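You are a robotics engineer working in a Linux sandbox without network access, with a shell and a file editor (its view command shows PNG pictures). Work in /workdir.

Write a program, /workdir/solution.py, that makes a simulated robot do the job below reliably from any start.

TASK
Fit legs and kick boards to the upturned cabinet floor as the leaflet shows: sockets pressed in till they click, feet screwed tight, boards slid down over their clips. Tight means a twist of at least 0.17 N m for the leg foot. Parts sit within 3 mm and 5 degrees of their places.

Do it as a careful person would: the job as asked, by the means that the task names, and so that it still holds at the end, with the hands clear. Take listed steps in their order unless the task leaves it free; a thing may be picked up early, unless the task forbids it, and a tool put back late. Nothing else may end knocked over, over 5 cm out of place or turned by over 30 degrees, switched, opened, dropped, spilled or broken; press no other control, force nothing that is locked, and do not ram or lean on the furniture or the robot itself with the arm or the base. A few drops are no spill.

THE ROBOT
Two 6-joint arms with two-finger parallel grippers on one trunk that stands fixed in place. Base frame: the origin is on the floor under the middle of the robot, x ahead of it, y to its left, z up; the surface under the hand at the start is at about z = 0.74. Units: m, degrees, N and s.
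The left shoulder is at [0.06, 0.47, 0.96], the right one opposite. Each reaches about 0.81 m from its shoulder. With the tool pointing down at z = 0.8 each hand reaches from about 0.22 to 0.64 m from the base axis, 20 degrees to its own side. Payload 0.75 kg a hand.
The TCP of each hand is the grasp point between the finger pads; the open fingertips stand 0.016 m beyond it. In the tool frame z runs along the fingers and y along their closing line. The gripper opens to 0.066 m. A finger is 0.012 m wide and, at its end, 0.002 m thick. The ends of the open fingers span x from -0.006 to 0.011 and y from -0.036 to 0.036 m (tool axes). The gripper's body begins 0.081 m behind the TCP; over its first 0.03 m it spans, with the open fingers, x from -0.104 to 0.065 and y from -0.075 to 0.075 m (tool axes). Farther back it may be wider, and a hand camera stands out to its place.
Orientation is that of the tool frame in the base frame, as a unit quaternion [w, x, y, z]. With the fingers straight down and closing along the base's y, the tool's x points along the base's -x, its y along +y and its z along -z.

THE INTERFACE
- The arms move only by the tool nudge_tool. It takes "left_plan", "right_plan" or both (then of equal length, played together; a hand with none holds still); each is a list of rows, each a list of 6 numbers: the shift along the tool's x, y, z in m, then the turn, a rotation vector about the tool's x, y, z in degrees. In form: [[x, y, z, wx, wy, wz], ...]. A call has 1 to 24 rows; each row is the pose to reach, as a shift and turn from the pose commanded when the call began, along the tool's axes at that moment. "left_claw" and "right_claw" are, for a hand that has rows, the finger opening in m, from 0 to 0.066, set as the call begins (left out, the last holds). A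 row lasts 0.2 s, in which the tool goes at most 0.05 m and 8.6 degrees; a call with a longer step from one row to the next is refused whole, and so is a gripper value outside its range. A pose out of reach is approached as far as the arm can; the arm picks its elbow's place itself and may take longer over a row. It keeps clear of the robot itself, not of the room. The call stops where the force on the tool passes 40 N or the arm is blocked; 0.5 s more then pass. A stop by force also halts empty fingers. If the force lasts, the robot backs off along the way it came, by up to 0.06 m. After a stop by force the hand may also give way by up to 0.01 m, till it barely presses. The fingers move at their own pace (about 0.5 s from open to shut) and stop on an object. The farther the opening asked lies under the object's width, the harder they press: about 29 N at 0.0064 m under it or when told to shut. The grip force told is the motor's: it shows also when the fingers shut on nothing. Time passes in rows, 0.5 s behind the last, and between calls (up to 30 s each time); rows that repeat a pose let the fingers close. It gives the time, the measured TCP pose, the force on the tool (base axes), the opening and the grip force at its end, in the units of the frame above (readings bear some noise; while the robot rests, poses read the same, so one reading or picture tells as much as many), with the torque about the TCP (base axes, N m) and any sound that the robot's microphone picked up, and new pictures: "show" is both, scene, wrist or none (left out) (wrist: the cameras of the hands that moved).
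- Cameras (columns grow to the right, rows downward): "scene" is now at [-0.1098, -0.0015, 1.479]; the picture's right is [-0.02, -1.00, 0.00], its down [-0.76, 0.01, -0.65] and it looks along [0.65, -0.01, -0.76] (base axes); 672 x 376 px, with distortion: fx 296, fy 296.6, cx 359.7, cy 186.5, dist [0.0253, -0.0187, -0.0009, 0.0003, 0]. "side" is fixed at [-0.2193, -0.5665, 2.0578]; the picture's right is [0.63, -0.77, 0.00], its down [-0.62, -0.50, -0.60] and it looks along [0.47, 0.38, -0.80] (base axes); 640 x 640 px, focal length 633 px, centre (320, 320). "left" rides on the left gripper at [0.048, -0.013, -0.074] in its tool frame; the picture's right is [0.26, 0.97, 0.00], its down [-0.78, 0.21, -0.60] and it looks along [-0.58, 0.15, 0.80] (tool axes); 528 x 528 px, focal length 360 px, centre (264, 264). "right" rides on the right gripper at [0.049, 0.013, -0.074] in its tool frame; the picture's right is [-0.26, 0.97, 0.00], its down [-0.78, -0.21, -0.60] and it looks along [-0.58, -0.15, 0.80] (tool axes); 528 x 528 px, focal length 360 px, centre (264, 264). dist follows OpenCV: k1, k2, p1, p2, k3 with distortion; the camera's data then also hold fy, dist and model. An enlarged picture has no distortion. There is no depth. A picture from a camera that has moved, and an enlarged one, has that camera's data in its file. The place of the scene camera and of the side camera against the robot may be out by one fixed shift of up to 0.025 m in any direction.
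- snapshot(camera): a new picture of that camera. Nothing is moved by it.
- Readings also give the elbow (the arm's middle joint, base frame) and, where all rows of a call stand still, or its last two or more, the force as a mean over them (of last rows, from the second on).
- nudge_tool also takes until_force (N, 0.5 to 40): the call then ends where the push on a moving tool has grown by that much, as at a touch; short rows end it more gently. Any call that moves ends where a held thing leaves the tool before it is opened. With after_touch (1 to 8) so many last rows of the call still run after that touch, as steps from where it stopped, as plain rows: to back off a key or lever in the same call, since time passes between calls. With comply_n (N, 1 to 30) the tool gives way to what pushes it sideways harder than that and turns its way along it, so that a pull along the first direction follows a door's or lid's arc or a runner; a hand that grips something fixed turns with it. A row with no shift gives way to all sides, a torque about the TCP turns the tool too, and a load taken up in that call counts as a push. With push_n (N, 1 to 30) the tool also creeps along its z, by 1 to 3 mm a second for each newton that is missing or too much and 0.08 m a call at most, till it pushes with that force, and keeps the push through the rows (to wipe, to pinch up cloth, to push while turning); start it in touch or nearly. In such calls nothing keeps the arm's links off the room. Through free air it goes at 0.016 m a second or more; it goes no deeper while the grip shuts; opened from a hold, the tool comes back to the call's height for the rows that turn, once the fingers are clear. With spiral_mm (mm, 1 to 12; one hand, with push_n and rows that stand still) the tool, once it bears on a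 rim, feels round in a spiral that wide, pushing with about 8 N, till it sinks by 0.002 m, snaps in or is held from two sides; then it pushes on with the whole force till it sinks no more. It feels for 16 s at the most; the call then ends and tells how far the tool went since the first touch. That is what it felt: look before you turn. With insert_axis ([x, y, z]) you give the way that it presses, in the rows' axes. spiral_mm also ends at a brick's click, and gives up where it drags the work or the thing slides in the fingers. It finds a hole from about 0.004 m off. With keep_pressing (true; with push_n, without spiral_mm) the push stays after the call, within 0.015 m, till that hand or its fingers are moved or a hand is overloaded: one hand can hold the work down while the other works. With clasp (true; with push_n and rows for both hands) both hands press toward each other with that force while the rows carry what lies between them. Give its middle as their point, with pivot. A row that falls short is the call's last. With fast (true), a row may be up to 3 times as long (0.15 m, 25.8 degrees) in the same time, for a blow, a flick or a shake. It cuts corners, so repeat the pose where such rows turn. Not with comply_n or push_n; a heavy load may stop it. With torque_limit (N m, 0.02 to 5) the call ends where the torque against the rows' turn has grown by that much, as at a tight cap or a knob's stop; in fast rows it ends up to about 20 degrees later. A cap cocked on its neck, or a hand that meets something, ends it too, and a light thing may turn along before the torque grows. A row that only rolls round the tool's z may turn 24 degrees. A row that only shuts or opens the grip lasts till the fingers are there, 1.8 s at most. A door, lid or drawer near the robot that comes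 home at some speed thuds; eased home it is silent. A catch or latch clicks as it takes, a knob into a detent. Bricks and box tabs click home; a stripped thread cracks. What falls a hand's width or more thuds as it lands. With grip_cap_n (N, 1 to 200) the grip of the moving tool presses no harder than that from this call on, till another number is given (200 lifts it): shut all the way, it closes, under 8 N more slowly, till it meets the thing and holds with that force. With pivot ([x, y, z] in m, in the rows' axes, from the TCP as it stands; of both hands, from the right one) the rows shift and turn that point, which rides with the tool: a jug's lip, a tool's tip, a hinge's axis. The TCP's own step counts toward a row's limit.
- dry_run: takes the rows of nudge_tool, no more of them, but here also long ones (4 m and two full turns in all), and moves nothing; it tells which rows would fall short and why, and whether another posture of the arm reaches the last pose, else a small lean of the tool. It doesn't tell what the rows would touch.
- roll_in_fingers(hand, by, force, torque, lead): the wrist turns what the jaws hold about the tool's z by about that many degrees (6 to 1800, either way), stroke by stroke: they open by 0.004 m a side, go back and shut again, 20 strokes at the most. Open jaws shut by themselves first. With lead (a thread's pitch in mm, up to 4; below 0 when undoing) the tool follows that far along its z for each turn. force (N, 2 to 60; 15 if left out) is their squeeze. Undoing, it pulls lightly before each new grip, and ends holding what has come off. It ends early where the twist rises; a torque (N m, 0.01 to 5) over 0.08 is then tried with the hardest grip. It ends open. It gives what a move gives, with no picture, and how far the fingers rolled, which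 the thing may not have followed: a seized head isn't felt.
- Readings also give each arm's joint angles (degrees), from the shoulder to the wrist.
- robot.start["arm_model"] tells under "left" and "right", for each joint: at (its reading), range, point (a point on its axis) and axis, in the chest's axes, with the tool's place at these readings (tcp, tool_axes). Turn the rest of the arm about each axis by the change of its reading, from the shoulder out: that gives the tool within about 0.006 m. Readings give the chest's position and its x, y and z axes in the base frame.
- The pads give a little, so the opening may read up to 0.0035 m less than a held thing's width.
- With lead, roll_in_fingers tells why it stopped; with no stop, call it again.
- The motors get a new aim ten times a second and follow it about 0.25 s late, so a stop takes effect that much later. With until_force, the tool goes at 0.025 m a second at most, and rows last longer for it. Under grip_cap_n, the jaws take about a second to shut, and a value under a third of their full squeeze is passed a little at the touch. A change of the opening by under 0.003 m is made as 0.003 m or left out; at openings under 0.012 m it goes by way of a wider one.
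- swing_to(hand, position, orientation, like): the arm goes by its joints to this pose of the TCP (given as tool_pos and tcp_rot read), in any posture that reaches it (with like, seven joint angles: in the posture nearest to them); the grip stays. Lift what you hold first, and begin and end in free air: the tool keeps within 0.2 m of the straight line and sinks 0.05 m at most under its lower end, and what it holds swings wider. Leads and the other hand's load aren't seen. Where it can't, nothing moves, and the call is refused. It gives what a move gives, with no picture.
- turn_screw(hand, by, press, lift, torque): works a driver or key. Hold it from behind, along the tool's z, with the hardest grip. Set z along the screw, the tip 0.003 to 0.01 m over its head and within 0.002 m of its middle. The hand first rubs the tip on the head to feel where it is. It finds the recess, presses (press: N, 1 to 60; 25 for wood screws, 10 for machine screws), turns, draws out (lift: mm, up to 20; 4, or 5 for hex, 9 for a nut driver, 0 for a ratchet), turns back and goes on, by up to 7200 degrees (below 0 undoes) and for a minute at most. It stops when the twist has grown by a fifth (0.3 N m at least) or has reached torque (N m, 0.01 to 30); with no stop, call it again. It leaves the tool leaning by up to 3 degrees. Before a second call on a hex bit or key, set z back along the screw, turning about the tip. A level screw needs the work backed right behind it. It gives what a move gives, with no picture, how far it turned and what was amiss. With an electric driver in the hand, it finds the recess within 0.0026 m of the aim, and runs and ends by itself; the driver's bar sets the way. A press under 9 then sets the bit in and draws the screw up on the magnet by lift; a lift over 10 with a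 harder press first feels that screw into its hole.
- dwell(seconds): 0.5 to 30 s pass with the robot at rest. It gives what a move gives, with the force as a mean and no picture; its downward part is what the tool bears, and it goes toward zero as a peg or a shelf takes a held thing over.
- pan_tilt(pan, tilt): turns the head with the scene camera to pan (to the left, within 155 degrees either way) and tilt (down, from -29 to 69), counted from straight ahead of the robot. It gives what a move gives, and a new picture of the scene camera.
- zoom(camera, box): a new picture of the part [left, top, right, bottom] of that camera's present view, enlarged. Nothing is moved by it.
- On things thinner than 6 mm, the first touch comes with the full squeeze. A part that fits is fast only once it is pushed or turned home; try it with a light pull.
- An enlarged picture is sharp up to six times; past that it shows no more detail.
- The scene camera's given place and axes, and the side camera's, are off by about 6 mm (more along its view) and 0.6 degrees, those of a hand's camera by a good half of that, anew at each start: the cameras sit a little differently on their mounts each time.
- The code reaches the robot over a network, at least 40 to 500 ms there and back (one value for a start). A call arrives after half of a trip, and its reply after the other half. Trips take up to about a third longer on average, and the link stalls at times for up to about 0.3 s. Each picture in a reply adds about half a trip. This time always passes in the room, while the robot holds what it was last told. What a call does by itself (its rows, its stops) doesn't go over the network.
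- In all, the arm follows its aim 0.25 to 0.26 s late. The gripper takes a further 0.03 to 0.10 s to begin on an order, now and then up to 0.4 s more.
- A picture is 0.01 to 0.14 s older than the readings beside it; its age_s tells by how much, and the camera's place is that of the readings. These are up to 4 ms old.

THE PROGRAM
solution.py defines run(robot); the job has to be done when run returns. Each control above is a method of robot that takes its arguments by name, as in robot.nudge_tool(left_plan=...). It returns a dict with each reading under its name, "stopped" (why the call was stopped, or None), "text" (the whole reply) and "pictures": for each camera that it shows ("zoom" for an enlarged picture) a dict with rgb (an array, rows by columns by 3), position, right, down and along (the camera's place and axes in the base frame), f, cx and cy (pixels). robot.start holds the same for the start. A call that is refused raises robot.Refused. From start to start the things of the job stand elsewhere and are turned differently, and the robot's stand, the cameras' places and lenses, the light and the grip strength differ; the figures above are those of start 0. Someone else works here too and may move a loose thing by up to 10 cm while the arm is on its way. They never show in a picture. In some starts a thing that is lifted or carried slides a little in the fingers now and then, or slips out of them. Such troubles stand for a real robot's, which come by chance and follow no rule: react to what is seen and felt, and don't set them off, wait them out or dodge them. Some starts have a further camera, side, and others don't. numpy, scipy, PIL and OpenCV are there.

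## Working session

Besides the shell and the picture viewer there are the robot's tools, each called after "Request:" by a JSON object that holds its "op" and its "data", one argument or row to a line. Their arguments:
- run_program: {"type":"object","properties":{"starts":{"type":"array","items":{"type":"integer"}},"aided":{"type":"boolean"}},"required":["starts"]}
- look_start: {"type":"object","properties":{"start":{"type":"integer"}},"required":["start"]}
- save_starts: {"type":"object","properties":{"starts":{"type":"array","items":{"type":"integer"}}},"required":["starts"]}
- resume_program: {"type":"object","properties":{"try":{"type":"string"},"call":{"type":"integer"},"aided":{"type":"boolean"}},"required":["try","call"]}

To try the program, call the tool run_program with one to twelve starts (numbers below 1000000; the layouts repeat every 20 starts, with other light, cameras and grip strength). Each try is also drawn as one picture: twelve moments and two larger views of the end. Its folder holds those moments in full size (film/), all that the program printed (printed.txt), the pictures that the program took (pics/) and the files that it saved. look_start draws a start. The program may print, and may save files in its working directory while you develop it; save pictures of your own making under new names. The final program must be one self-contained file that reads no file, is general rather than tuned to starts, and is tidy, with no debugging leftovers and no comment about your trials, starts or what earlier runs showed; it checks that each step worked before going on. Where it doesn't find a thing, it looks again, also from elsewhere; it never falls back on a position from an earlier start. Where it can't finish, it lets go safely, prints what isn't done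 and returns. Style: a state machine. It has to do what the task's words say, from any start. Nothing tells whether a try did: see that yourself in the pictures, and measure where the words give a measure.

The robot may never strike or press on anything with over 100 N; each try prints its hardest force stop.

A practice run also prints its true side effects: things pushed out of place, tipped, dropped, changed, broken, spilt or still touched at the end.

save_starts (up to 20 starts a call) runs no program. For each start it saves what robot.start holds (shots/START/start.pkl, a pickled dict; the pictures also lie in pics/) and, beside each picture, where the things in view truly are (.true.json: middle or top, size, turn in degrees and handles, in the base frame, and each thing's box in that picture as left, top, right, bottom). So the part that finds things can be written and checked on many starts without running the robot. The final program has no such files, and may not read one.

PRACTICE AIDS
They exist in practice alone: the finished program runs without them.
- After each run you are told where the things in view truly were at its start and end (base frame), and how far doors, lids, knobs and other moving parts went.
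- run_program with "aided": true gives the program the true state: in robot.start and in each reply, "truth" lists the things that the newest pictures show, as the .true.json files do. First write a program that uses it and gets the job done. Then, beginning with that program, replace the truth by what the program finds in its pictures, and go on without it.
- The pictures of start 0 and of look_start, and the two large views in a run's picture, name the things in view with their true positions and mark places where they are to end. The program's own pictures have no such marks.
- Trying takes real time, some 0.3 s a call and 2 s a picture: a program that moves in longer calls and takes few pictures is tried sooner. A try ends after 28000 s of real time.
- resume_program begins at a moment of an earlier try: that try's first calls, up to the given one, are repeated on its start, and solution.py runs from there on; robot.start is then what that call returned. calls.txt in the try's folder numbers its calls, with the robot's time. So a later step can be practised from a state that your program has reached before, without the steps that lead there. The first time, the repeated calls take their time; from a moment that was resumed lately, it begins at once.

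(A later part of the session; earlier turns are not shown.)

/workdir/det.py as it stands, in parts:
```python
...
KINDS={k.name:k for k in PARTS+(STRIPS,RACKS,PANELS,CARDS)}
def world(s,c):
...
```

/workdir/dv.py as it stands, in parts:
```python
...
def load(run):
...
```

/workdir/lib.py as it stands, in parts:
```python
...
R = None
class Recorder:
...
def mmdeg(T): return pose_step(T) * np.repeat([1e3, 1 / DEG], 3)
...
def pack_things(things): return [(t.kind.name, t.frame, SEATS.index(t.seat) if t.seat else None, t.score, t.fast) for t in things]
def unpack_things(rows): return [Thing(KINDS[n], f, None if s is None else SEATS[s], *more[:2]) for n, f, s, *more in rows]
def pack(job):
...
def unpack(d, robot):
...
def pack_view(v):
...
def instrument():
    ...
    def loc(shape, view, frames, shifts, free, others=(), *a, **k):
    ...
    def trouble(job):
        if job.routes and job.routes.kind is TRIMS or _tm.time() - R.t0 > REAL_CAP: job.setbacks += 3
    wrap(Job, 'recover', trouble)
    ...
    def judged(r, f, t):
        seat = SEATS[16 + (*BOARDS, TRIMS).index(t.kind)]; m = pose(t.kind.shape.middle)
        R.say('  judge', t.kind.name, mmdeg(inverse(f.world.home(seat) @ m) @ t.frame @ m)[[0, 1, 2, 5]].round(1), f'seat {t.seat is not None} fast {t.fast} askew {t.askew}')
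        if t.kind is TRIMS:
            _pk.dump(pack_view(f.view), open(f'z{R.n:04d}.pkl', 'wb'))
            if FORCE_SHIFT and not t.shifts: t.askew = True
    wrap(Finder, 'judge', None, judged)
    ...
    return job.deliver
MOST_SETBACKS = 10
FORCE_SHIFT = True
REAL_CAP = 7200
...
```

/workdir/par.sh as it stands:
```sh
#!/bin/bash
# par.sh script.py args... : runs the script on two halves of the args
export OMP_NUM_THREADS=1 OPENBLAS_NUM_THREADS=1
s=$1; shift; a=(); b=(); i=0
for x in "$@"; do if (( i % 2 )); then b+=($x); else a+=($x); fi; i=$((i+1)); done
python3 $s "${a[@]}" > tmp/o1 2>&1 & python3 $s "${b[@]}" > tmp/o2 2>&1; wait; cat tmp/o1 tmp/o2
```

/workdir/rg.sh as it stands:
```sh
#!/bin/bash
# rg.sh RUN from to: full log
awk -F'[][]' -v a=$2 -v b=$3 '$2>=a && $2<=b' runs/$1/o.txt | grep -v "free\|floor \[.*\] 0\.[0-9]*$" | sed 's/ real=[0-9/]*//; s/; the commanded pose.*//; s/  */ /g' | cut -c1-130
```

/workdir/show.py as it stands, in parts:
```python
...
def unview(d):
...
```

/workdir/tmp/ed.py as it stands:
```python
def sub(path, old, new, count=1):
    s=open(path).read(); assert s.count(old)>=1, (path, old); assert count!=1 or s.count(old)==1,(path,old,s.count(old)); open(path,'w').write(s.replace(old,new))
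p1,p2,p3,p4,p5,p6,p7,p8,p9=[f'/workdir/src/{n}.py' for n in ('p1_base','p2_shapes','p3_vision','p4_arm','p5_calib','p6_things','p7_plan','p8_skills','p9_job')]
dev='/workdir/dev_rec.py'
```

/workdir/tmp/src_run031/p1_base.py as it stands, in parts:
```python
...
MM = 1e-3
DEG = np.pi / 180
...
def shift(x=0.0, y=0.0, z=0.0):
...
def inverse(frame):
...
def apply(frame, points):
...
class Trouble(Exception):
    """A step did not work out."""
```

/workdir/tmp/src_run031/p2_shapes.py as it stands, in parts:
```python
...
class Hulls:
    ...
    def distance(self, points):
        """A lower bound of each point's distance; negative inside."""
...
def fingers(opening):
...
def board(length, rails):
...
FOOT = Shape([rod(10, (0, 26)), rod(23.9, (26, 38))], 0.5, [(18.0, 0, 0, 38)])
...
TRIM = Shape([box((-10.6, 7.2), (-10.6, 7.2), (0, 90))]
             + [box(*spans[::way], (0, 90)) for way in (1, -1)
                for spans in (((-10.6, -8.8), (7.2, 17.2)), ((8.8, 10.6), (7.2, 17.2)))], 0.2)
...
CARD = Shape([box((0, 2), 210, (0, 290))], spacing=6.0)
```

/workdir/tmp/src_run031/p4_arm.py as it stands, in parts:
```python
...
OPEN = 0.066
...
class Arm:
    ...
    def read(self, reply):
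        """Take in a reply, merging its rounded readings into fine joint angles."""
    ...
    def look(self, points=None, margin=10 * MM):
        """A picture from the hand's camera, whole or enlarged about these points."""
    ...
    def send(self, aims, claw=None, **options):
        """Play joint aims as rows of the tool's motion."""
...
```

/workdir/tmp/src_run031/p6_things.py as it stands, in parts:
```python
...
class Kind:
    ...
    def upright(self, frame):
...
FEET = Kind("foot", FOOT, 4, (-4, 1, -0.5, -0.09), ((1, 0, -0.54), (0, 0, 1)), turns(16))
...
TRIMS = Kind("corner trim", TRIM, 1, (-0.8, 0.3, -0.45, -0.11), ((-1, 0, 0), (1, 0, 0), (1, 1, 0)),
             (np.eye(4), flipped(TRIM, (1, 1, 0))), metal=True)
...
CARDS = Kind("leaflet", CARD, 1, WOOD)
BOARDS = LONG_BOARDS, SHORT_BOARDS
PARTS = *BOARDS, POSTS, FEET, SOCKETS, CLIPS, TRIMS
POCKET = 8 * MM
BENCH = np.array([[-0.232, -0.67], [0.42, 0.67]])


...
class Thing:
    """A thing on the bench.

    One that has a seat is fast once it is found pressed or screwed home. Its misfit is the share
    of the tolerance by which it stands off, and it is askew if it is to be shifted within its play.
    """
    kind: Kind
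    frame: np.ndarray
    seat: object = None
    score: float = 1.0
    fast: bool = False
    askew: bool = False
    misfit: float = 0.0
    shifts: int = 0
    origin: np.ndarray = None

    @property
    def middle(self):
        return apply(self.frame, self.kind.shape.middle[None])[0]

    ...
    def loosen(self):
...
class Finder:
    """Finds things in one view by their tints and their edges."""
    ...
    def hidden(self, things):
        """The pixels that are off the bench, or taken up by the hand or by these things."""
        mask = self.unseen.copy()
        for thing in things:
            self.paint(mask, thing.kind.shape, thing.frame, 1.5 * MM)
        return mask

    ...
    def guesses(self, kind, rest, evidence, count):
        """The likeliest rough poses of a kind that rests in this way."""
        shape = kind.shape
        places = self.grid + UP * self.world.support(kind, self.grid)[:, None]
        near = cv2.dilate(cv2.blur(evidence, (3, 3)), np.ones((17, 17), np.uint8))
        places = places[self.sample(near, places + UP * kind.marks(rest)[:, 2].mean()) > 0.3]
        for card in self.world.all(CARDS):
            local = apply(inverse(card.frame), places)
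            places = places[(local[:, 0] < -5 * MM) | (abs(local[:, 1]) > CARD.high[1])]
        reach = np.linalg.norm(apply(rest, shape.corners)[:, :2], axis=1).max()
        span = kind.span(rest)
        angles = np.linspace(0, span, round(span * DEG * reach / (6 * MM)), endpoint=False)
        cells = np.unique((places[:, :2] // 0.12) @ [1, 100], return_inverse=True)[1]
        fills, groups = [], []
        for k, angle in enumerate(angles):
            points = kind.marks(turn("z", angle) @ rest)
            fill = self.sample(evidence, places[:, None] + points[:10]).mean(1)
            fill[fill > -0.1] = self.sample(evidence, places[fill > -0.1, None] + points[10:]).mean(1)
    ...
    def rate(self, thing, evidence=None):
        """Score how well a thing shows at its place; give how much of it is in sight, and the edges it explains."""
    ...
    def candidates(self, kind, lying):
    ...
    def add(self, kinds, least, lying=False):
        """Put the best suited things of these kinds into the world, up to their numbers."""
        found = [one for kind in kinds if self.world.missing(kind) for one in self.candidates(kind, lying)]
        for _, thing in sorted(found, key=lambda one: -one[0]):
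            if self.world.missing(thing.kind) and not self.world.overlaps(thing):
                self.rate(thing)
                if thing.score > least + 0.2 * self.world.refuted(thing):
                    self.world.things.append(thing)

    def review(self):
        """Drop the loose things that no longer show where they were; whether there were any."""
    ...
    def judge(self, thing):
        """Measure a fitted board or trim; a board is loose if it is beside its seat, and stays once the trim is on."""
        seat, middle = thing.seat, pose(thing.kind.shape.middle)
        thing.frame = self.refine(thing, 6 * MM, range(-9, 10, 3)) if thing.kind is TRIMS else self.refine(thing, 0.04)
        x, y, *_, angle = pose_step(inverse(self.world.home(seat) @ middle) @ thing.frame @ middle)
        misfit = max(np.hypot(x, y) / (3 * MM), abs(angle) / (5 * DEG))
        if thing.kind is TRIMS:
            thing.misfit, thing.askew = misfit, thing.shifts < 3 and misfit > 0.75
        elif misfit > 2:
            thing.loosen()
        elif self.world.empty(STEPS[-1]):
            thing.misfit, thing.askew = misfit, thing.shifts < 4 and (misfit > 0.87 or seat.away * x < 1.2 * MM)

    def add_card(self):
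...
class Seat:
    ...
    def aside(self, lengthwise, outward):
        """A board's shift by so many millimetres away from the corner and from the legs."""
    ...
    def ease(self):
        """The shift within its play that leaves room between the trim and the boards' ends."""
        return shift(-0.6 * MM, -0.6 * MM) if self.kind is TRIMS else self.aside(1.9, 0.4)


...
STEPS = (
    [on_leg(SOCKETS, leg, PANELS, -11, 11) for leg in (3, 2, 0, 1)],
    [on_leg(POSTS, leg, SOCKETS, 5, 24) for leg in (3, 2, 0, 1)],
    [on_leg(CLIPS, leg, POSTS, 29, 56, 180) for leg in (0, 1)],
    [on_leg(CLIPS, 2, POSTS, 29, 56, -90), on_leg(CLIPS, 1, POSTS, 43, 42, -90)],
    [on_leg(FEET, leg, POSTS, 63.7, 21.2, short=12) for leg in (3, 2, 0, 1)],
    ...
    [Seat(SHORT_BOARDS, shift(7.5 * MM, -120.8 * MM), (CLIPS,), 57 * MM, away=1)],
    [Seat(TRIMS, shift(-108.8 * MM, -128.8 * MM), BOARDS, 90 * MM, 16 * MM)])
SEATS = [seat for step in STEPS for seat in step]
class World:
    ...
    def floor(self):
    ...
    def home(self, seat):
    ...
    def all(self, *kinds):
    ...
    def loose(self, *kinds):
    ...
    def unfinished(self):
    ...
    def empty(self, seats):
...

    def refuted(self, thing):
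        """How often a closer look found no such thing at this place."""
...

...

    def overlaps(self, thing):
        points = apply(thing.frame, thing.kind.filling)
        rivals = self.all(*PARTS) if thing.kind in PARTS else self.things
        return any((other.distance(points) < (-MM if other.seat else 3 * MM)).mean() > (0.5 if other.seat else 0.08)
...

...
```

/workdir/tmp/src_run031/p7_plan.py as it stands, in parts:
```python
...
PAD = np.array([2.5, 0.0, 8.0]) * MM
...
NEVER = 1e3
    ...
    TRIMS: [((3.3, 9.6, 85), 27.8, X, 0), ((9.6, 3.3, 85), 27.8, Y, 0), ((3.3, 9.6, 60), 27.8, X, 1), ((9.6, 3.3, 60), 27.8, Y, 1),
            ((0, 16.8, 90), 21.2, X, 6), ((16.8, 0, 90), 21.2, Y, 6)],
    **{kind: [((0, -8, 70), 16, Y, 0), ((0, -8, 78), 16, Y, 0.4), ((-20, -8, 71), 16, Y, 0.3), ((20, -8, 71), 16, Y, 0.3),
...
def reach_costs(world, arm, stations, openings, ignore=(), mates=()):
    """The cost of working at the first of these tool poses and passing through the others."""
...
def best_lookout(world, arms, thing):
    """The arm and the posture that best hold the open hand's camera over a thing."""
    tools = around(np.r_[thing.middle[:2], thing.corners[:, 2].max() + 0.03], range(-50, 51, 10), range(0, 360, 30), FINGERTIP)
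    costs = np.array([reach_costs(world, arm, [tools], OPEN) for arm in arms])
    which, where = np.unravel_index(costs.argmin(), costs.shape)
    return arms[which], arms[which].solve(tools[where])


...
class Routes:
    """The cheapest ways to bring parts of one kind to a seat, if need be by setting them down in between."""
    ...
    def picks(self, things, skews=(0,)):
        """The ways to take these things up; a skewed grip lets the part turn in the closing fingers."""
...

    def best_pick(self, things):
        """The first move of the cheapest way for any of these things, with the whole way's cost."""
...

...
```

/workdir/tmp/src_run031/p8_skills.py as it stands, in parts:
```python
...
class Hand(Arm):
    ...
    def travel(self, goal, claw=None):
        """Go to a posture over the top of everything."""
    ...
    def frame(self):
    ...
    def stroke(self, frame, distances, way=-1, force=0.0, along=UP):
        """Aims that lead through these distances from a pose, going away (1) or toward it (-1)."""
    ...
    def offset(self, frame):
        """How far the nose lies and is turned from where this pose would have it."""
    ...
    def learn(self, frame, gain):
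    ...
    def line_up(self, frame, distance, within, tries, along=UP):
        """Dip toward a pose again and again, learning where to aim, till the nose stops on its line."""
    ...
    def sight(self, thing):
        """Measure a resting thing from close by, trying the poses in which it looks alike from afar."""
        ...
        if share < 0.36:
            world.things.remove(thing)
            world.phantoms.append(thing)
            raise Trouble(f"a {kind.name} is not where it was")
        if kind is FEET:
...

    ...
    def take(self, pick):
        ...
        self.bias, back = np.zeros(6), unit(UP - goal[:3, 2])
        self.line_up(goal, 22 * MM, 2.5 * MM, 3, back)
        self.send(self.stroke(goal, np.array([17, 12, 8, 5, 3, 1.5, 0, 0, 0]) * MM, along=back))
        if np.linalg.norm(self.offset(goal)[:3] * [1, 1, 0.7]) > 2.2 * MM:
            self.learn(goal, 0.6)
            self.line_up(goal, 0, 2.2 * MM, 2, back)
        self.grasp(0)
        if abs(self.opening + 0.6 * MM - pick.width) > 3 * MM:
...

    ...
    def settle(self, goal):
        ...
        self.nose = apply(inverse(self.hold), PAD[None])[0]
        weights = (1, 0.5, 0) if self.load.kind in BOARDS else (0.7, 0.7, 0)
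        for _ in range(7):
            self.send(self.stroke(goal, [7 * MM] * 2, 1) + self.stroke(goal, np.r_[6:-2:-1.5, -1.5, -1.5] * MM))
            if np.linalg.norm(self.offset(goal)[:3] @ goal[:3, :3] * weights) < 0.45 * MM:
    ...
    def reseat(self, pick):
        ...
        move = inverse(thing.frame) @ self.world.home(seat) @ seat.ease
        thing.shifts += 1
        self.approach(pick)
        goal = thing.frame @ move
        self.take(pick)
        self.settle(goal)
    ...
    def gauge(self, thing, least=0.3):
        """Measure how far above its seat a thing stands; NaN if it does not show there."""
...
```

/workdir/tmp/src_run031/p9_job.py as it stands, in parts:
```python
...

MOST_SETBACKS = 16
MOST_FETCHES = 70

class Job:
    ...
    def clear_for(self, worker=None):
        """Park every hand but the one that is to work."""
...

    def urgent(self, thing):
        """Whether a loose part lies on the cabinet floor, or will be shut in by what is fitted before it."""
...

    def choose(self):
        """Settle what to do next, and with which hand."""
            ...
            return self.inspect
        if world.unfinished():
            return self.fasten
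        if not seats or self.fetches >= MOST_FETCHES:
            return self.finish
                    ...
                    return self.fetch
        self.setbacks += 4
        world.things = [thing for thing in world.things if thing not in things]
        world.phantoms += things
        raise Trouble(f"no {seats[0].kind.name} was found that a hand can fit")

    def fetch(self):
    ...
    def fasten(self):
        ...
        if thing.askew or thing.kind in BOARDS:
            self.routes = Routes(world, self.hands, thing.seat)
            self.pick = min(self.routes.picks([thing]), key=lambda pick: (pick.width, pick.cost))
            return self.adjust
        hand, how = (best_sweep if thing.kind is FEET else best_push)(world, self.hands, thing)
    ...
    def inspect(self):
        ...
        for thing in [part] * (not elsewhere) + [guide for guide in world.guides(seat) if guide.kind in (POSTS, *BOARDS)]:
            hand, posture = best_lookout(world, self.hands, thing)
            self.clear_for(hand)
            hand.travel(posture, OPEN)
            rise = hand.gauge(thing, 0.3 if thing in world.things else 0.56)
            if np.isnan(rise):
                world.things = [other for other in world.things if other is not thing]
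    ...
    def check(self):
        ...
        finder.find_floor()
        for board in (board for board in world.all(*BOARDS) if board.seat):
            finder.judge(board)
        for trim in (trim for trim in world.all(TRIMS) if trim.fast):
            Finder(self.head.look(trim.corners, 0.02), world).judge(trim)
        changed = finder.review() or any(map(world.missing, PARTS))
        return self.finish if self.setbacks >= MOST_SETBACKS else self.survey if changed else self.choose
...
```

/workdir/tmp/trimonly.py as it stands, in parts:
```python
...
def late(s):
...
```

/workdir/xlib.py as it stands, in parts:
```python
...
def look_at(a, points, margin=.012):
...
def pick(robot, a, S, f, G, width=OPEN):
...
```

```bash
cd /workdir && python3 build.py lib && cat > tmp/t2.py <<'EOF'
import sys; sys.path.insert(0,'/workdir')
from show import *
T0={28:(666,-357,-148),35:(660,-562,-43),38:(808,-339,-120),45:(544,-188,82),43:(722,-606,-146),40:(659,-416,-128),24:(778,-355,-63),26:(611,-269,-148)}
for s in map(int,sys.argv[1:]):
    x,y,a=T0[s]
    run=f'031_start{s}'; ov=sorted(glob.glob(f'runs/{run}/ov*.pkl'))[0]; v=unview(pickle.load(open(ov,'rb')))
    job=unpack(pickle.load(open(sorted(glob.glob(f'runs/{run}/s0*.pkl'))[0],'rb')),None); W=job.world
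    found=W.all(TRIMS); W.things=[t for t in W.things if t not in found]; F=Finder(v,W)
    card=W.all(CARDS)[0]
    print(s,(x,y),'card',mmdeg(card.frame).round())
    C=sorted(F.candidates(TRIMS,True),key=lambda c:-c[0])
    for m,t in C[:9]:
        F.rate(t); loc=apply(inverse(card.frame),t.corners)
        print('  ',round(m,1),round(t.score,2),(t.middle*1e3).round(),'up' if TRIMS.upright(t.frame) else 'ly','ovl' if W.overlaps(t) else '', 'card x max',(loc[:,0].max()*1e3).round(), 'cd',(card.distance(apply(t.frame,TRIM.points)).min()*1e3).round())
EOF
python3 tmp/t2.py 45 40 28 24
```

```text
45 (544, -188) card [741.  85. 740.   1.  25.  -4.]
   121.0 0.46 [729. -49. 754.] ly  card x max 11.0 cd -1.0
   115.8 0.43 [732.  41. 754.] ly  card x max 7.0 cd -1.0
   83.0 0.4 [724. -49. 754.] ly  card x max 7.0 cd -1.0
   78.9 0.39 [727. -11. 754.] ly  card x max 7.0 cd -1.0
   77.3 0.41 [723. -49. 754.] ly  card x max 5.0 cd -1.0
   77.2 0.4 [724. -35. 754.] ly  card x max 5.0 cd -1.0
   74.8 0.39 [726. -35. 754.] ly  card x max 7.0 cd -1.0
   74.5 0.39 [ 549. -182.  785.] up  card x max -141.0 cd 141.0
   72.3 0.51 [731. -28. 755.] ly  card x max 10.0 cd -1.0
40 (659, -416) card [739. -13. 740.   1.  25.  -2.]
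   81.7 0.54 [ 731. -129.  755.] ly  card x max 9.0 cd -1.0
   73.2 0.47 [ 654. -422.  785.] up  card x max -48.0 cd 182.0
   53.2 0.36 [ 724. -165.  754.] ly  card x max 5.0 cd -1.0
   48.7 0.36 [ 725. -145.  754.] ly  card x max 5.0 cd -1.0
   41.4 0.36 [ 724. -130.  754.] ly  card x max 3.0 cd -1.0
   41.2 0.42 [ 729. -175.  755.] ly  card x max 10.0 cd -1.0
   37.2 0.41 [ 732. -145.  755.] ly  card x max 14.0 cd -1.0
   35.1 0.35 [740. 133. 754.] ly  card x max 8.0 cd -1.0
   35.1 0.34 [ 725. -129.  754.] ly  card x max 5.0 cd -1.0
28 (666, -357) card [769.  65. 740.  -2.  25.   9.]
   123.6 0.6 [ 673. -350.  785.] up  card x max -134.0 cd 165.0
   89.2 0.55 [786. -49. 755.] ly  card x max 9.0 cd -1.0
   78.5 0.52 [788. -66. 755.] ly  card x max 9.0 cd -1.0
   64.6 0.49 [782. -26. 755.] ly  card x max 11.0 cd -1.0
   55.7 0.42 [671. 161. 785.] up  card x max -56.0 cd 56.0
   39.4 0.39 [ 668. -353.  785.] up  card x max -136.0 cd 167.0
   36.6 0.43 [763.  97. 755.] ly  card x max 12.0 cd -1.0
   36.6 0.4 [681. 170. 785.] up ovl card x max -49.0 cd 49.0
   34.5 0.44 [760. 115. 755.] ly  card x max 12.0 cd -1.0
24 (778, -355) card [779. -38. 740.  -0.  25.   1.]
   162.6 0.46 [ 776. -352.  785.] up  card x max 7.0 cd 88.0
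   150.0 0.47 [ 770. -352.  785.] up  card x max -1.0 cd 88.0
   115.3 0.48 [ 774. -158.  754.] ly  card x max 5.0 cd -1.0
   113.0 0.47 [ 774. -172.  754.] ly  card x max 5.0 cd -1.0
   71.5 0.41 [ 773. -145.  754.] ly  card x max 5.0 cd -1.0
   62.2 0.44 [ 774. -357.  785.] up  card x max 1.0 cd 93.0
   57.9 0.41 [680. 148. 785.] up  card x max -71.0 cd 71.0
   40.8 0.36 [ 773. -192.  754.] ly  card x max 6.0 cd -1.0
   31.4 0.39 [773. 124. 755.] ly  card x max 9.0 cd -1.0
```

```bash
cd /workdir && cat > tmp/e1.py <<'EOF'
exec(open('tmp/ed.py').read())
sub(p6, '''        for card in self.world.all(CARDS):
            local = apply(inverse(card.frame), places)
            places = places[(local[:, 0] < -5 * MM) | (abs(local[:, 1]) > CARD.high[1])]
''', '''        places = places[~self.world.behind_card(places)]
''')
sub(p6, '''    def overlaps(self, thing):
        points = apply(thing.frame, thing.kind.filling)
''', '''    def behind_card(self, points):
        local = apply(inverse(self.all(CARDS)[0].frame), points)
        return (local[:, 0] > -3 * MM) & (abs(local[:, 1]) < CARD.high[1])

    def overlaps(self, thing):
        if thing.kind in PARTS and self.behind_card(thing.corners).any():
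            return True
        points = apply(thing.frame, thing.kind.filling)
''')
sub(p6, '''                    self.world.things.append(thing)

    def review''', '''                    thing.faint = thing.kind in PARTS and thing.score < 0.55
                    self.world.things.append(thing)

    def review''')
sub(p6, '''    score: float = 1.0
    fast''', '''    score: float = 1.0
    faint: bool = False
    fast''')
sub(p6, '''    def refuted(self, thing):''', '''    def dismiss(self, thing):
        self.things.remove(thing)
        self.phantoms.append(thing)

    def refuted(self, thing):''')
sub(p8, '''            world.things.remove(thing)
            world.phantoms.append(thing)
''', '''            world.dismiss(thing)
''')
sub(p9, '''        world.things = [thing for thing in world.things if thing not in things]
        world.phantoms += things
''', '''        for thing in things:
            world.dismiss(thing)
''')
sub(dev, "return [Thing(KINDS[n], f, None if s is None else SEATS[s], *more[:2]) for n, f, s, *more in rows]", "return [Thing(KINDS[n], f, None if s is None else SEATS[s], **dict(zip(('score', 'fast'), more))) for n, f, s, *more in rows]")
EOF
python3 tmp/e1.py && python3 build.py lib && cp -r tmp tmp_bak_worlds 2>/dev/null; mkdir -p tmp/worlds_old && cp tmp/world*.pkl tmp/worlds_old/; rm -rf tmp_bak_worlds; ./par.sh det.py $(seq 0 19)
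```

```text
0 38s sh54 co52 MISSING []
2 27s st56 lo54 sh52!!12mm0d MISSING ['rack']
4 22s st55 po59!!7mm10d co47!!5mm47d MISSING []
6 27s st54 MISSING []
8 28s st36 po78!!7mm6d MISSING []
10 21s st14 sh55 MISSING []
12 32s st46 sh55 co52 MISSING []
14 30s st54 sh63!!4mm90dL lo51 fo63L MISSING []
16 19s sh54 MISSING []
18 32s st55 sh62!!13mm1d lo65!!14mm1d co62!!14mm0d MISSING []
1 19s st31 sh55 MISSING []
3 34s st35 sh69!!16mm1d cl72!!11mm1d cl64!!11mm1d co60!!17mm0d MISSING ['rack']
5 33s st54 sh55 co48 MISSING []
7 27s st50 lo57 sh56 ra55 po56!!2mm16d MISSING []
9 30s st57 lo57 co55 MISSING []
11 25s st54 lo57 sh53 MISSING []
13 33s st49 fo53 MISSING []
15 37s st50 co50!!9mm11d MISSING []
17 28s st56 lo57 sh57 ra54 co66!!8mm4d MISSING []
19 29s st54 ra54 cl62!!15mm90d co56 MISSING []
```

```bash
cd /workdir && grep -n "faint\|dismiss" src/*.py; grep -h "settle" -A8 runs/031_start24/o.txt | head -80
```

```text
src/p6_things.py:97:    faint: bool = False
src/p6_things.py:273:                    thing.faint = thing.kind in PARTS and thing.score < 0.55
src/p6_things.py:443:    def dismiss(self, thing):
src/p8_skills.py:172:            world.dismiss(thing)
src/p9_job.py:107:            world.dismiss(thing)
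[948]   settle
[949]     to -1.5 F0: [ 1.8 -0.6 -0.3 -0.4  0.2 -0.1] [ 0. -2.  5.]
[950]     to -1.5 F0: [ 1.6 -0.7 -0.3 -0.4  0.2 -0.1] [-3. -5.  2.]
[951]     to -1.5 F0: [ 1.2 -1.  -0.4 -0.3  0.1 -0.3] [-0. -1.  5.]
[952]     to -1.5 F0: [ 1.5 -0.7 -0.4 -0.2 -0.1 -0.3] [-1. -4.  3.]
[953]     to -1.5 F0: [ 1.1 -0.6 -0.1 -0.3  0.  -0.2] [-0. -3.  1.]
[954]     to -1.5 F0: [ 1.1 -0.5 -0.1 -0.5  0.1  0.1] [-3. -6.  2.]
[955]     to -1.5 F0: [ 1.2 -0.3 -0.4 -0.3  0.1  0.2] [ 3. -0.  7.]
[958]   gauge long board -0.7 0.82
--
[988]   settle
[989]     to -1.5 F0: [ 0.3  0.9 -0.8 -0.   0.3 -0. ] [-2. -2.  9.]
[990]     to -1.5 F0: [-0.9 -0.3 -0.9 -0.3  0.4  0.1] [0. 0. 8.]
[991]     to -1.5 F0: [ 0.4  0.3 -0.6 -0.4  0.4  0.2] [ 0.  1. 10.]
[994]   gauge short board -0.4 0.88
[999]   floor [0.01 0.16 0.02] 0.76
[999]   judge long board [-2.4 -0.1 -0.  -0. ] seat True fast True askew False
[999]   judge short board [ 1.4 -0.8 -0.  -0.5] seat True fast True askew False
[999] == corner trim #18 right at [ 776. -352.  785.] tilt 50 cost 1.9 t=2371 real=2688/2403 mem=270
--
[1031]   settle
[1032]     to -1.5 F0: [ 0.4 -0.1 -3.1 -0.1  0.3 -0.5] [0. 0. 1.]
[1035]   gauge corner trim -1.8 0.91
[1040]   floor [-0.01 -0.07 -0.  ] 0.76
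[1040]   judge long board [-1.4 -0.1 -0.  -0.2] seat True fast True askew False
[1040]   judge short board [ 0.1 -0.2 -0.   0.3] seat True fast True askew False
[1041]   judge corner trim [-0.1  0.2 -0.  -2.3] seat True fast True askew False
[1041] == fasten t=2463 real=2802/2514 mem=270
[1043]   seen [ 0.2  0.3  0.   0.   0.  -0.2] 0.78
--
[1046]   settle
[1047]     to -1.5 F0: [ 0.6 -0.7 -0.1 -0.  -0.  -0. ] [1. 1. 4.]
[1048]     to -1.5 F0: [ 1.1 -1.2 -0.5 -0.1 -0.  -0. ] [1. 1. 8.]
[1049]     to -1.5 F0: [ 0.8 -0.8 -0.4  0.1 -0.2 -0. ] [-1. -2.  4.]
[1050]     to -1.5 F0: [ 1.1 -0.2 -0.4 -0.1 -0.1  0. ] [-0. -1.  6.]
[1051]     to -1.5 F0: [ 1.2 -0.2 -0.4 -0.1 -0.1 -0. ] [1. 0. 6.]
[1052]     to -1.5 F0: [ 0.2 -1.1 -0.2 -0.1 -0.2  0. ] [ 2. -0.  7.]
[1053]     to -1.5 F0: [ 0.4 -1.  -0.3 -0.2 -0.1  0. ] [ 0. -1.  7.]
[1056]   gauge corner trim -1.4 0.81
```

```bash
cd /workdir && for s in 28 38; do echo "--- $s"; awk '/hooked True/{f=1} f' runs/031_start$s/o.txt | grep -v "floor \[" | cut -c1-150 | head -75; done
```

```text
--- 28
[1089]   hooked True [ -3.1  -2.8 -24.2  -0.5  -0.5   0.7] [2. 2. 3.]
[1090]     to -36.3 F0: [ -1.5   1.4 -37.8   0.   -0.1  -0.1] [0. 1. 1.]
[1091]     to -49.8 F0: [ -1.1   1.2 -52.3   0.1  -0.1  -0.1] [0. 1. 2.]
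[1092]     to -64.3 F0: [ -1.2   1.  -66.9  -0.    0.1   0.1] [1. 0. 1.]
[1093]     to -73.0 F0: [ -0.9   1.  -73.7   0.1   0.1  -0.1] [0. 0. 3.]
[1093]   settle
[1094]     to -1.5 F0: [-0.8  0.2 -0.7  0.   0.1 -0.1] [-1. -1.  7.]
[1095]     to -1.5 F0: [-0.7  0.3 -0.7 -0.   0.2  0. ] [-2. -2.  6.]
[1096]     to -1.5 F0: [-0.6  0.1 -0.9  0.   0.1  0. ] [-1. -2.  8.]
[1099]   gauge corner trim -0.0 0.85
[1103]   judge long board [-0.3  0.1 -0.  -0.8] seat True fast True askew False
[1103]   judge short board [ 0.8  0.1 -0.   1.2] seat True fast True askew False
[1104]   judge corner trim [ 0.4 -2.9 -0.   6.2] seat True fast True askew True
[1104] == fasten t=2385 real=2882/2556 mem=280
[1106]   seen [ 0.2 -0.2  0.   0.   0.   0.2] 0.75
[1107]     free [-1.3  1.8 -0.   0.1 -0.2  0.5] [0. 1. 1.]
[1108]     free [-0.4 -0.  -0.5  0.1  0.3  0.1] [1. 1. 1.]
[1110] >>> Setback: the fingers did not close on the corner trim.
[1116]   judge long board [-0.4  0.2 -0.  -0.9] seat True fast True askew False
[1116]   judge short board [ 0.8  0.6 -0.   1. ] seat True fast True askew False
[1117]   judge corner trim [-0.  -2.1 -0.   7.5] seat True fast True askew True
[1117] == fasten t=2407 real=2908/2581 mem=280
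[1119]   seen [ 0.1 -0.   0.   0.   0.  -0.2] 0.75
[1120]     free [ 0.3  0.4 -0.6  0.3 -0.2  0.1] [0. 1. 2.]
[1121]     free [ 0.5 -0.6  0.7 -0.2  0.2 -0.1] [1. 0. 1.]
[1123] >>> Setback: the fingers did not close on the corner trim.
[1127] >>> Not done: 1 x corner trim
[1127] END t=2429 real=2930/2603
--- 38
[1200]   hooked True [ -2.1  -4.2 -17.5   0.3  -0.1  -0.5] [1. 3. 1.]
[1201]     to -31.0 F0: [ -1.5  -1.5 -33.5  -0.3   0.2   0.2] [-2. -1.  0.]
[1202]     to -45.5 F0: [  0.5   2.4 -44.8  -0.1   0.    0.1] [-1. -2.  1.]
[1203]     to -56.8 F0: [  0.9   3.3 -55.3   0.3  -0.1   0.1] [-0. -1.  1.]
[1204]     to -67.3 F0: [  0.9   2.3 -66.    0.4  -0.2  -0.2] [-0.  0.  1.]
[1205]     to -73.5 F0: [  0.8   2.5 -72.3   0.5  -0.3   0. ] [-0.  1.  2.]
[1205]   settle
[1206]     to -1.5 F0: [-0.2 -0.5 -1.5  0.   0.   0. ] [-2. -2.  1.]
[1209]   gauge corner trim 1.2 0.83
[1214]   judge short board [ 0.6  0.2 -0.   1.1] seat True fast True askew False
[1214]   judge long board [-0.8 -0.3 -0.   0.2] seat True fast True askew False
[1215]   judge corner trim [-0.8 -0.7  1.2 -1.6] seat True fast True askew False
[1215] == fasten t=2721 real=3203/2839 mem=291
[1217]   seen [ 0.5 -0.1  0.   0.   0.  -0. ] 0.79
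[1218]     free [-0.7  0.5 -0.7  0.  -0.3  0.3] [ 1. -0.  2.]
[1219]     free [-0.2  2.9  6.9  0.5 -0.2  0.2] [-2. -2.  8.]
[1220]     free [ 1.1  3.8  6.1  0.7 -0.4  0.2] [-2. -2. 12.]
[1221]     free [ 1.1  2.6  6.2  0.8 -0.6  0.2] [-1. -0. 13.]
[1223] >>> Setback: the fingers did not close on the corner trim.
[1227] >>> All parts are fitted.
[1227] END t=2751 real=3254/2890
```

```bash
cd /workdir && cat > tmp/e2.py <<'EOF'
exec(open('tmp/ed.py').read())
sub(p7, "((0, 16.8, 90), 21.2, X, 6), ((16.8, 0, 90), 21.2, Y, 6)]", "((0, 18.6, 90), 21.2, X, 6), ((18.6, 0, 90), 21.2, Y, 6)]")
EOF
python3 tmp/e2.py; python3 build.py lib; cat > tmp/t3.py <<'EOF'
import sys; sys.path.insert(0,'/workdir'); sys.path.insert(0,'/workdir/tmp')
from trimonly import *
for s in map(int,sys.argv[1:]):
    j=late(s); W=j.world; W.things=[t for t in W.things if t.kind is not TRIMS]; seat=SEATS[-1]
    t=Thing(TRIMS,W.home(seat),seat); t.fast=True; W.things.append(t)
    R_=Routes(W,j.hands,seat); print(s,(W.floor[:2,3]*1e3).round())
    for p in sorted((p for p in R_.picks([t]) if p.width<.022),key=lambda p:p.cost)[:14]:
        room=fingers(p.width+8*MM).distance(apply(inverse(p.grip),TRIM.points)).min()
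        wheel=min(fingers(p.opening).distance(apply(inverse(t.frame@p.grip)@f.frame,FOOT.points)).min() for f in W.all(FEET))
        print('  ',p.arm.side,(apply(p.grip,PAD[None])[0]*1e3).round(1),'lean',np.degrees(np.arcsin(-p.grip[:2,2].sum())).round(),'open',round(p.opening*1e3),'cost',round(p.cost,1),'room',round(room*1e3,1),'wheel',round(wheel*1e3,1))
EOF
python3 tmp/t3.py 8 18 0; for r in runs/031_*; do grep -h "free \[" $r/o.txt | python3 -c "
import sys,re
n=0;b=[]
for l in sys.stdin:
    v=[float(x) for x in re.findall(r'-?\d+\.\d*',l.split('free')[1].split(']')[0])]; n+=1
    if v[2]>3.5: b.append((l.split()[0],v[2]))
print('$r',n,b)"; done
```

```text
8 [534.   5.]
runs/031_start24 59 [('[553]', 8.5), ('[672]', 7.5)]
runs/031_start26 73 [('[664]', 5.5)]
runs/031_start28 67 [('[600]', 7.0), ('[690]', 4.5)]
runs/031_start35 77 [('[545]', 7.3), ('[1085]', 8.2), ('[1086]', 8.1), ('[1087]', 8.2)]
runs/031_start38 77 [('[386]', 4.1), ('[705]', 8.1), ('[805]', 7.3), ('[1219]', 6.9), ('[1220]', 6.1), ('[1221]', 6.2)]
runs/031_start40 75 [('[488]', 4.1), ('[594]', 3.6), ('[673]', 6.8), ('[726]', 7.2), ('[809]', 4.0)]
runs/031_start43 77 [('[122]', 4.3), ('[698]', 7.4)]
runs/031_start45 54 [('[69]', 3.7), ('[516]', 6.0)]Traceback (most recent call last):
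  File "/workdir/tmp/t3.py", line 8, in <module>
    room=fingers(p.width+8*MM).distance(apply(inverse(p.grip),TRIM.points)).min()
         ~~~~~~~^^^^^^^^^^^^^^
  File "/workdir/dv.py", line 11, in fingers
    if 'gap' in v.d and v.tag!='hand': v.screens=[(Hulls(finger(1,v.d['gap'])+finger(-1,v.d['gap'])),v.d['tool'],m)]
                ^^^
AttributeError: 'numpy.float64' object has no attribute 'd'
```

```bash
cd /workdir && sed -i 's/=fingers(/=lib.fingers(/; s/min(fingers(/min(lib.fingers(/' tmp/t3.py && python3 tmp/t3.py 8 18 0; ./rg.sh 031_start24 550 556;  ./rg.sh 031_start24 670 676; ./rg.sh 031_start40 670 676
```

```text
8 [534.   5.]
   right [ 0.  18.6 90. ] lean -20.0 open 35 cost 8.5 room 1.5 wheel 3.7
   right [18.6  0.  90. ] lean -20.0 open 35 cost 8.6 room 1.5 wheel 3.7
   right [18.6  0.  90. ] lean -25.0 open 35 cost 8.7 room 1.5 wheel 3.1
   right [ 0.  18.6 90. ] lean -25.0 open 35 cost 8.7 room 1.5 wheel 3.1
   right [18.6  0.  90. ] lean -25.0 open 29 cost 8.7 room 1.5 wheel 4.3
   right [ 0.  18.6 90. ] lean -25.0 open 29 cost 8.7 room 1.5 wheel 4.3
   right [ 0.  18.6 90. ] lean -20.0 open 29 cost 8.9 room 1.5 wheel 5.1
   right [18.6  0.  90. ] lean -20.0 open 29 cost 8.9 room 1.9 wheel 3.9
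   right [18.6  0.  90. ] lean -20.0 open 29 cost 8.9 room 1.5 wheel 5.1
   right [ 0.  18.6 90. ] lean -20.0 open 29 cost 8.9 room 1.9 wheel 3.9
   right [ 0.  18.6 90. ] lean -15.0 open 35 cost 9.1 room 1.9 wheel 2.7
   right [18.6  0.  90. ] lean -15.0 open 35 cost 9.2 room 1.9 wheel 2.7
   right [18.6  0.  90. ] lean -15.0 open 29 cost 9.2 room 2.4 wheel 2.9
   right [ 0.  18.6 90. ] lean -15.0 open 29 cost 9.2 room 2.4 wheel 2.9
18 [524.  44.]
   right [18.6  0.  90. ] lean -20.0 open 35 cost 8.5 room 1.5 wheel 3.7
   right [ 0.  18.6 90. ] lean -20.0 open 35 cost 8.6 room 1.5 wheel 3.7
   right [ 0.  18.6 90. ] lean -25.0 open 35 cost 8.7 room 1.5 wheel 3.1
   right [18.6  0.  90. ] lean -25.0 open 35 cost 8.7 room 1.5 wheel 3.1
   right [ 0.  18.6 90. ] lean -25.0 open 29 cost 8.7 room 1.5 wheel 4.3
   right [18.6  0.  90. ] lean -25.0 open 29 cost 8.7 room 1.5 wheel 4.3
   right [18.6  0.  90. ] lean -20.0 open 29 cost 8.9 room 1.5 wheel 5.1
   right [ 0.  18.6 90. ] lean -20.0 open 29 cost 8.9 room 1.9 wheel 3.9
   right [18.6  0.  90. ] lean -20.0 open 29 cost 8.9 room 1.9 wheel 3.9
   right [ 0.  18.6 90. ] lean -20.0 open 29 cost 8.9 room 1.5 wheel 5.1
   right [18.6  0.  90. ] lean -15.0 open 35 cost 9.1 room 1.9 wheel 2.7
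   right [ 0.  18.6 90. ] lean -15.0 open 35 cost 9.2 room 1.9 wheel 2.7
   right [ 0.  18.6 90. ] lean -15.0 open 29 cost 9.2 room 2.4 wheel 2.9
   right [18.6  0.  90. ] lean -15.0 open 29 cost 9.2 room 2.4 wheel 2.9
0 [477.  47.]
   right [18.6  0.  90. ] lean -20.0 open 35 cost 8.5 room 1.5 wheel 3.7
   right [ 0.  18.6 90. ] lean -20.0 open 35 cost 8.6 room 1.5 wheel 3.7
   right [ 0.  18.6 90. ] lean -25.0 open 35 cost 8.6 room 1.5 wheel 3.1
   right [ 0.  18.6 90. ] lean -25.0 open 29 cost 8.7 room 1.5 wheel 4.3
   right [18.6  0.  90. ] lean -25.0 open 35 cost 8.7 room 1.5 wheel 3.1
   right [18.6  0.  90. ] lean -25.0 open 29 cost 8.7 room 1.5 wheel 4.3
   right [18.6  0.  90. ] lean -20.0 open 29 cost 8.9 room 1.5 wheel 5.1
   right [ 0.  18.6 90. ] lean -20.0 open 29 cost 8.9 room 1.9 wheel 3.9
   right [18.6  0.  90. ] lean -20.0 open 29 cost 8.9 room 1.9 wheel 3.9
   right [ 0.  18.6 90. ] lean -20.0 open 29 cost 8.9 room 1.5 wheel 5.1
   right [18.6  0.  90. ] lean -15.0 open 35 cost 9.1 room 1.9 wheel 2.7
   right [ 0.  18.6 90. ] lean -15.0 open 35 cost 9.2 room 1.9 wheel 2.7
   right [ 0.  18.6 90. ] lean -15.0 open 29 cost 9.2 room 2.4 wheel 2.9
   right [ 0.  18.6 90. ] lean -20.0 open 35 cost 9.2 room 1.9 wheel 2.7
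[550] == fasten t=1278 mem=270
[550] screw #12 left sweep 115 tilt 40
[552] gauge foot 12.5 0.65
[671] gauge foot 12.1 0.65
[676] wheel n=23 sq=4 twist 0.14 [-0.3 -0.8 6.6 0.3 -0.3 -0.5]
[672] gauge foot 1.7 0.66
```

```bash
cd /workdir && sed -i 's/if p.width<.022)/if p.width<.022 and -p.grip[:2,2].sum()>-.2)/' tmp/t3.py && python3 tmp/t3.py 8 0 3
```

```text
8 [534.   5.]
   right [18.6  0.  90. ] lean -10.0 open 29 cost 9.5 room 2.7 wheel 2.5
   right [ 0.  18.6 90. ] lean -10.0 open 29 cost 9.5 room 2.7 wheel 2.5
   right [ 0.  18.6 90. ] lean -10.0 open 35 cost 9.7 room 2.3 wheel 2.1
   right [18.6  0.  90. ] lean -10.0 open 35 cost 9.7 room 2.3 wheel 2.1
   right [ 0.  18.6 90. ] lean -10.0 open 29 cost 9.8 room 2.3 wheel 3.5
   right [18.6  0.  90. ] lean -10.0 open 29 cost 9.8 room 2.3 wheel 3.5
   right [18.6  0.  90. ] lean -5.0 open 29 cost 9.9 room 3.1 wheel 2.1
   right [ 0.  18.6 90. ] lean -5.0 open 29 cost 9.9 room 3.1 wheel 2.1
   right [ 0.  18.6 90. ] lean -5.0 open 35 cost 10.2 room 2.7 wheel 1.0
   right [18.6  0.  90. ] lean -5.0 open 35 cost 10.2 room 2.7 wheel 1.0
   right [18.6  0.  90. ] lean -0.0 open 29 cost 10.3 room 3.3 wheel 0.9
   right [ 0.  18.6 90. ] lean -5.0 open 29 cost 10.3 room 2.7 wheel 2.7
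   right [ 0.  18.6 90. ] lean -0.0 open 29 cost 10.3 room 3.3 wheel 0.9
   right [18.6  0.  90. ] lean -5.0 open 29 cost 10.3 room 2.7 wheel 2.7
0 [477.  47.]
   right [ 0.  18.6 90. ] lean -10.0 open 29 cost 9.5 room 2.7 wheel 2.5
   right [18.6  0.  90. ] lean -10.0 open 29 cost 9.5 room 2.7 wheel 2.5
   right [18.6  0.  90. ] lean -10.0 open 35 cost 9.7 room 2.3 wheel 2.1
   right [ 0.  18.6 90. ] lean -10.0 open 35 cost 9.7 room 2.3 wheel 2.1
   right [18.6  0.  90. ] lean -10.0 open 29 cost 9.8 room 2.3 wheel 3.5
   right [ 0.  18.6 90. ] lean -10.0 open 29 cost 9.9 room 2.3 wheel 3.5
   right [ 0.  18.6 90. ] lean -5.0 open 29 cost 9.9 room 3.1 wheel 2.1
   right [18.6  0.  90. ] lean -5.0 open 29 cost 9.9 room 3.1 wheel 2.1
   right [18.6  0.  90. ] lean -5.0 open 35 cost 10.2 room 2.7 wheel 1.0
   right [ 0.  18.6 90. ] lean -5.0 open 35 cost 10.2 room 2.7 wheel 1.0
   right [18.6  0.  90. ] lean -5.0 open 29 cost 10.3 room 2.7 wheel 2.7
   right [ 0.  18.6 90. ] lean -0.0 open 29 cost 10.3 room 3.3 wheel 0.9
   right [18.6  0.  90. ] lean -0.0 open 29 cost 10.3 room 3.3 wheel 0.9
   right [ 0.  18.6 90. ] lean -5.0 open 29 cost 10.3 room 2.7 wheel 2.7
3 [ 576. -159.]
   right [18.6  0.  90. ] lean -10.0 open 29 cost 9.5 room 2.7 wheel 2.5
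   right [ 0.  18.6 90. ] lean -10.0 open 29 cost 9.6 room 2.7 wheel 2.5
   right [ 0.  18.6 90. ] lean -10.0 open 35 cost 9.6 room 2.3 wheel 2.1
   right [ 0.  18.6 90. ] lean -10.0 open 29 cost 9.7 room 2.3 wheel 3.5
   right [18.6  0.  90. ] lean -5.0 open 29 cost 9.9 room 3.1 wheel 2.1
   right [ 0.  18.6 90. ] lean -5.0 open 29 cost 9.9 room 3.1 wheel 2.1
   right [ 0.  18.6 90. ] lean -5.0 open 35 cost 10.1 room 2.7 wheel 1.0
   right [18.6  0.  90. ] lean -10.0 open 35 cost 10.1 room 2.3 wheel 2.1
   right [ 0.  18.6 90. ] lean -5.0 open 29 cost 10.2 room 2.7 wheel 2.7
   right [18.6  0.  90. ] lean -10.0 open 29 cost 10.2 room 2.3 wheel 3.5
   right [18.6  0.  90. ] lean -0.0 open 29 cost 10.3 room 3.3 wheel 0.9
   right [ 0.  18.6 90. ] lean -0.0 open 29 cost 10.3 room 3.3 wheel 0.9
   right [18.6  0.  90. ] lean 5.0 open 29 cost 10.7 room 3.5 wheel 0.6
   right [18.6  0.  90. ] lean -5.0 open 35 cost 10.7 room 2.7 wheel 1.0
```

```bash
cd /workdir && cat > tmp/e3.py <<'EOF'
exec(open('tmp/ed.py').read())
sub(p7, "((0, 18.6, 90), 21.2, X, 6), ((18.6, 0, 90), 21.2, Y, 6)]", "((0, 18.8, 90), 21.2, X, 6), ((18.8, 0, 90), 21.2, Y, 6)]")
sub(p6, "thing.score < 0.55", "thing.score < 0.5")
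sub(p7, '''    def best_pick(self, things):''', '''    def best_shift(self, thing):
        """The narrowest pick of a fitted part, with the fingers clear of its other walls."""
        def rank(pick):
            room = fingers(pick.opening).distance(apply(inverse(pick.grip), self.kind.shape.points)).min()
            return pick.width, pick.opening, pick.cost + 2 * max(3.3 - room / MM, 0)

        return min(self.picks([thing]), key=rank)

    def best_pick(self, things):''')
sub(p7, '''    costs = np.array([reach_costs(world, arm, [tools], OPEN) for arm in arms])
''', '''    costs = np.array([reach_costs(world, arm, [tools], OPEN) for arm in arms])
    if costs.min() >= NEVER:
        raise Trouble(f"no hand can look at the {thing.kind.name}")
''')
sub(p9, '''            self.routes = Routes(world, self.hands, thing.seat)
            self.pick = min(self.routes.picks([thing]), key=lambda pick: (pick.width, pick.cost))
''', '''            thing.shifts += 1
            self.routes = Routes(world, self.hands, thing.seat)
            self.pick = self.routes.best_shift(thing)
''')
sub(p8, '''        thing.shifts += 1
''', '')
sub(p8, '''        self.line_up(goal, 22 * MM, 2.5 * MM, 3, back)
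        self.send(self.stroke(goal, np.array([17, 12, 8, 5, 3, 1.5, 0, 0, 0]) * MM, along=back))
        if np.linalg.norm(self.offset(goal)[:3] * [1, 1, 0.7]) > 2.2 * MM:
            self.learn(goal, 0.6)
            self.line_up(goal, 0, 2.2 * MM, 2, back)
''', '''        within = (pick.opening - pick.width) / 6
        self.line_up(goal, 22 * MM, within, 3, back)
        self.send(self.stroke(goal, np.array([17, 12, 8, 5, 3, 1.5, 0, 0, 0]) * MM, along=back))
        if self.offset(goal)[:3] @ back > 5 * MM:
            raise Trouble(f"the fingers did not get down beside the {pick.thing.kind.name}")
        if np.linalg.norm(self.offset(goal)[:3] * [1, 1, 0.7]) > within:
            self.learn(goal, 0.6)
            self.line_up(goal, 0, within, 2, back)
''')
sub(p8, "weights = (1, 0.5, 0) if", "weights = (1, 0.3, 0) if")
sub(p8, "np.r_[6:-2:-1.5, -1.5, -1.5] * MM))", "np.array([6, 4.5, 3, 1.5, 0.3, -0.7, -0.7, -0.7]) * MM))")
sub(p6, "shift(-0.6 * MM, -0.6 * MM) if self.kind is TRIMS else self.aside(1.9, 0.4)", "shift(-0.5 * MM, -0.5 * MM) if self.kind is TRIMS else self.aside(1.6, 0.3)")
sub(p6, "BOARDS, 90 * MM, 16 * MM)", "BOARDS, 90 * MM, 16.5 * MM)")
sub(p6, '''        """Measure a fitted board or trim; a board is loose if it is beside its seat, and stays once the trim is on."""
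''', '''        """Measure a fitted board or trim, less strictly after each shift; a board may turn out to be beside its seat."""
''')
sub(p6, '''        misfit = max(np.hypot(x, y) / (3 * MM), abs(angle) / (5 * DEG))
        if thing.kind is TRIMS:
            thing.misfit, thing.askew = misfit, thing.shifts < 3 and misfit > 0.75
        elif misfit > 2:
            thing.loosen()
        elif self.world.empty(STEPS[-1]):
            thing.misfit, thing.askew = misfit, thing.shifts < 4 and (misfit > 0.87 or seat.away * x < 1.2 * MM)
''', '''        thing.misfit = max(np.hypot(x, y) / (3 * MM), abs(angle) / (5 * DEG))
        allowed = np.interp(thing.shifts, (0, MOST_SHIFTS), (0.62 if thing.kind is TRIMS else 0.76, 0.9))
        cramped = bool(self.world.empty(STEPS[-1])) and seat.away * x < 0.8 * MM
        thing.askew = thing.shifts < MOST_SHIFTS and (cramped or thing.misfit > allowed)
        if thing.kind in BOARDS and thing.misfit > 2:
            thing.loosen()
''')
sub(p6, "POCKET = 8 * MM\n", "POCKET = 8 * MM\nMOST_SHIFTS = 7\n")
sub(p9, '''        for board in (board for board in world.all(*BOARDS) if board.seat):
            finder.judge(board)
        for trim in (trim for trim in world.all(TRIMS) if trim.fast):
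            Finder(self.head.look(trim.corners, 0.02), world).judge(trim)
''', '''        for thing in world.all(*BOARDS, TRIMS):
            if thing.fast or thing.seat and thing.kind in BOARDS:
                Finder(self.head.look(thing.corners, 0.02), world).judge(thing)
''')
sub(p9, '''        if world.unfinished():
            return self.fasten
''', '''        if any(thing.faint for thing in world.loose(*PARTS)):
            return self.confirm
        if world.unfinished():
            return self.fasten
''')
sub(p9, '''    def choose(self):''', '''    def confirm(self):
        """Look closely at a part that showed only faintly, and search for it if it is not there."""
        thing = next(thing for thing in self.world.loose(*PARTS) if thing.faint)
        thing.faint = False
        hand = self.look_at(thing)
        try:
            hand.sight(thing)
        except Trouble:
            return self.search
        return self.choose

    def choose(self):''')
sub(p9, '''    def urgent(self, thing):''', '''    def look_at(self, thing):
        """Bring a hand's camera over a thing; give that hand."""
        hand, posture = best_lookout(self.world, self.hands, thing)
        self.clear_for(hand)
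        hand.travel(posture, OPEN)
        return hand

    def urgent(self, thing):''')
sub(p9, '''            hand, posture = best_lookout(world, self.hands, thing)
            self.clear_for(hand)
            hand.travel(posture, OPEN)
            rise = hand.gauge(thing, 0.3 if thing in world.things else 0.56)
''', '''            rise = self.look_at(thing).gauge(thing, 0.3 if thing in world.things else 0.56)
''')
sub(p9, '''        self.setbacks += 4
        for thing in things:
''', '''        self.setbacks += 4
        if not things:
            world.phantoms, self.searches = [], 0
        for thing in things:
''')
sub(p9, "MOST_SETBACKS = 16\nMOST_FETCHES = 70", "MOST_SETBACKS = 36\nMOST_FETCHES = 90")
sub(dev, "MOST_SETBACKS = 10\nFORCE_SHIFT = True", "MOST_SETBACKS = 22\nFORCE_SHIFT = False")
sub(dev, "if job.routes and job.routes.kind is TRIMS or _tm.time() - R.t0 > REAL_CAP: job.setbacks += 3", "if _tm.time() - R.t0 > REAL_CAP: job.setbacks += 6")
sub(dev, '''        if t.kind is TRIMS:
            _pk.dump(pack_view(f.view), open(f'z{R.n:04d}.pkl', 'wb'))
            if FORCE_SHIFT and not t.shifts: t.askew = True''', '''        _pk.dump(pack_view(f.view), open(f'z{R.n:04d}.pkl', 'wb'))
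        if t.kind is TRIMS and FORCE_SHIFT and not t.shifts: t.askew = True''')
EOF
python3 tmp/e3.py; python3 build.py lib; python3 tmp/trimonly.py 18 0
```

```text
touch -5.5
spread True [-4.6 -4.4 -8.   0.  -0.   0. ]
hooked True [ -3.   -3.  -24.5  -0.   -0.   -0. ]
18 co18r60c6 tampr0 reseat-cor5c10.0w21o29 <<All parts are fitted.>>
touch -5.5
spread True [-4.5 -4.5 -8.  -0.   0.  -0. ]
hooked True [ -3.   -3.  -24.5  -0.    0.   -0. ]
0 co18r20c0 tampr0 reseat-cor5c10.0w21o29 <<All parts are fitted.>>
```

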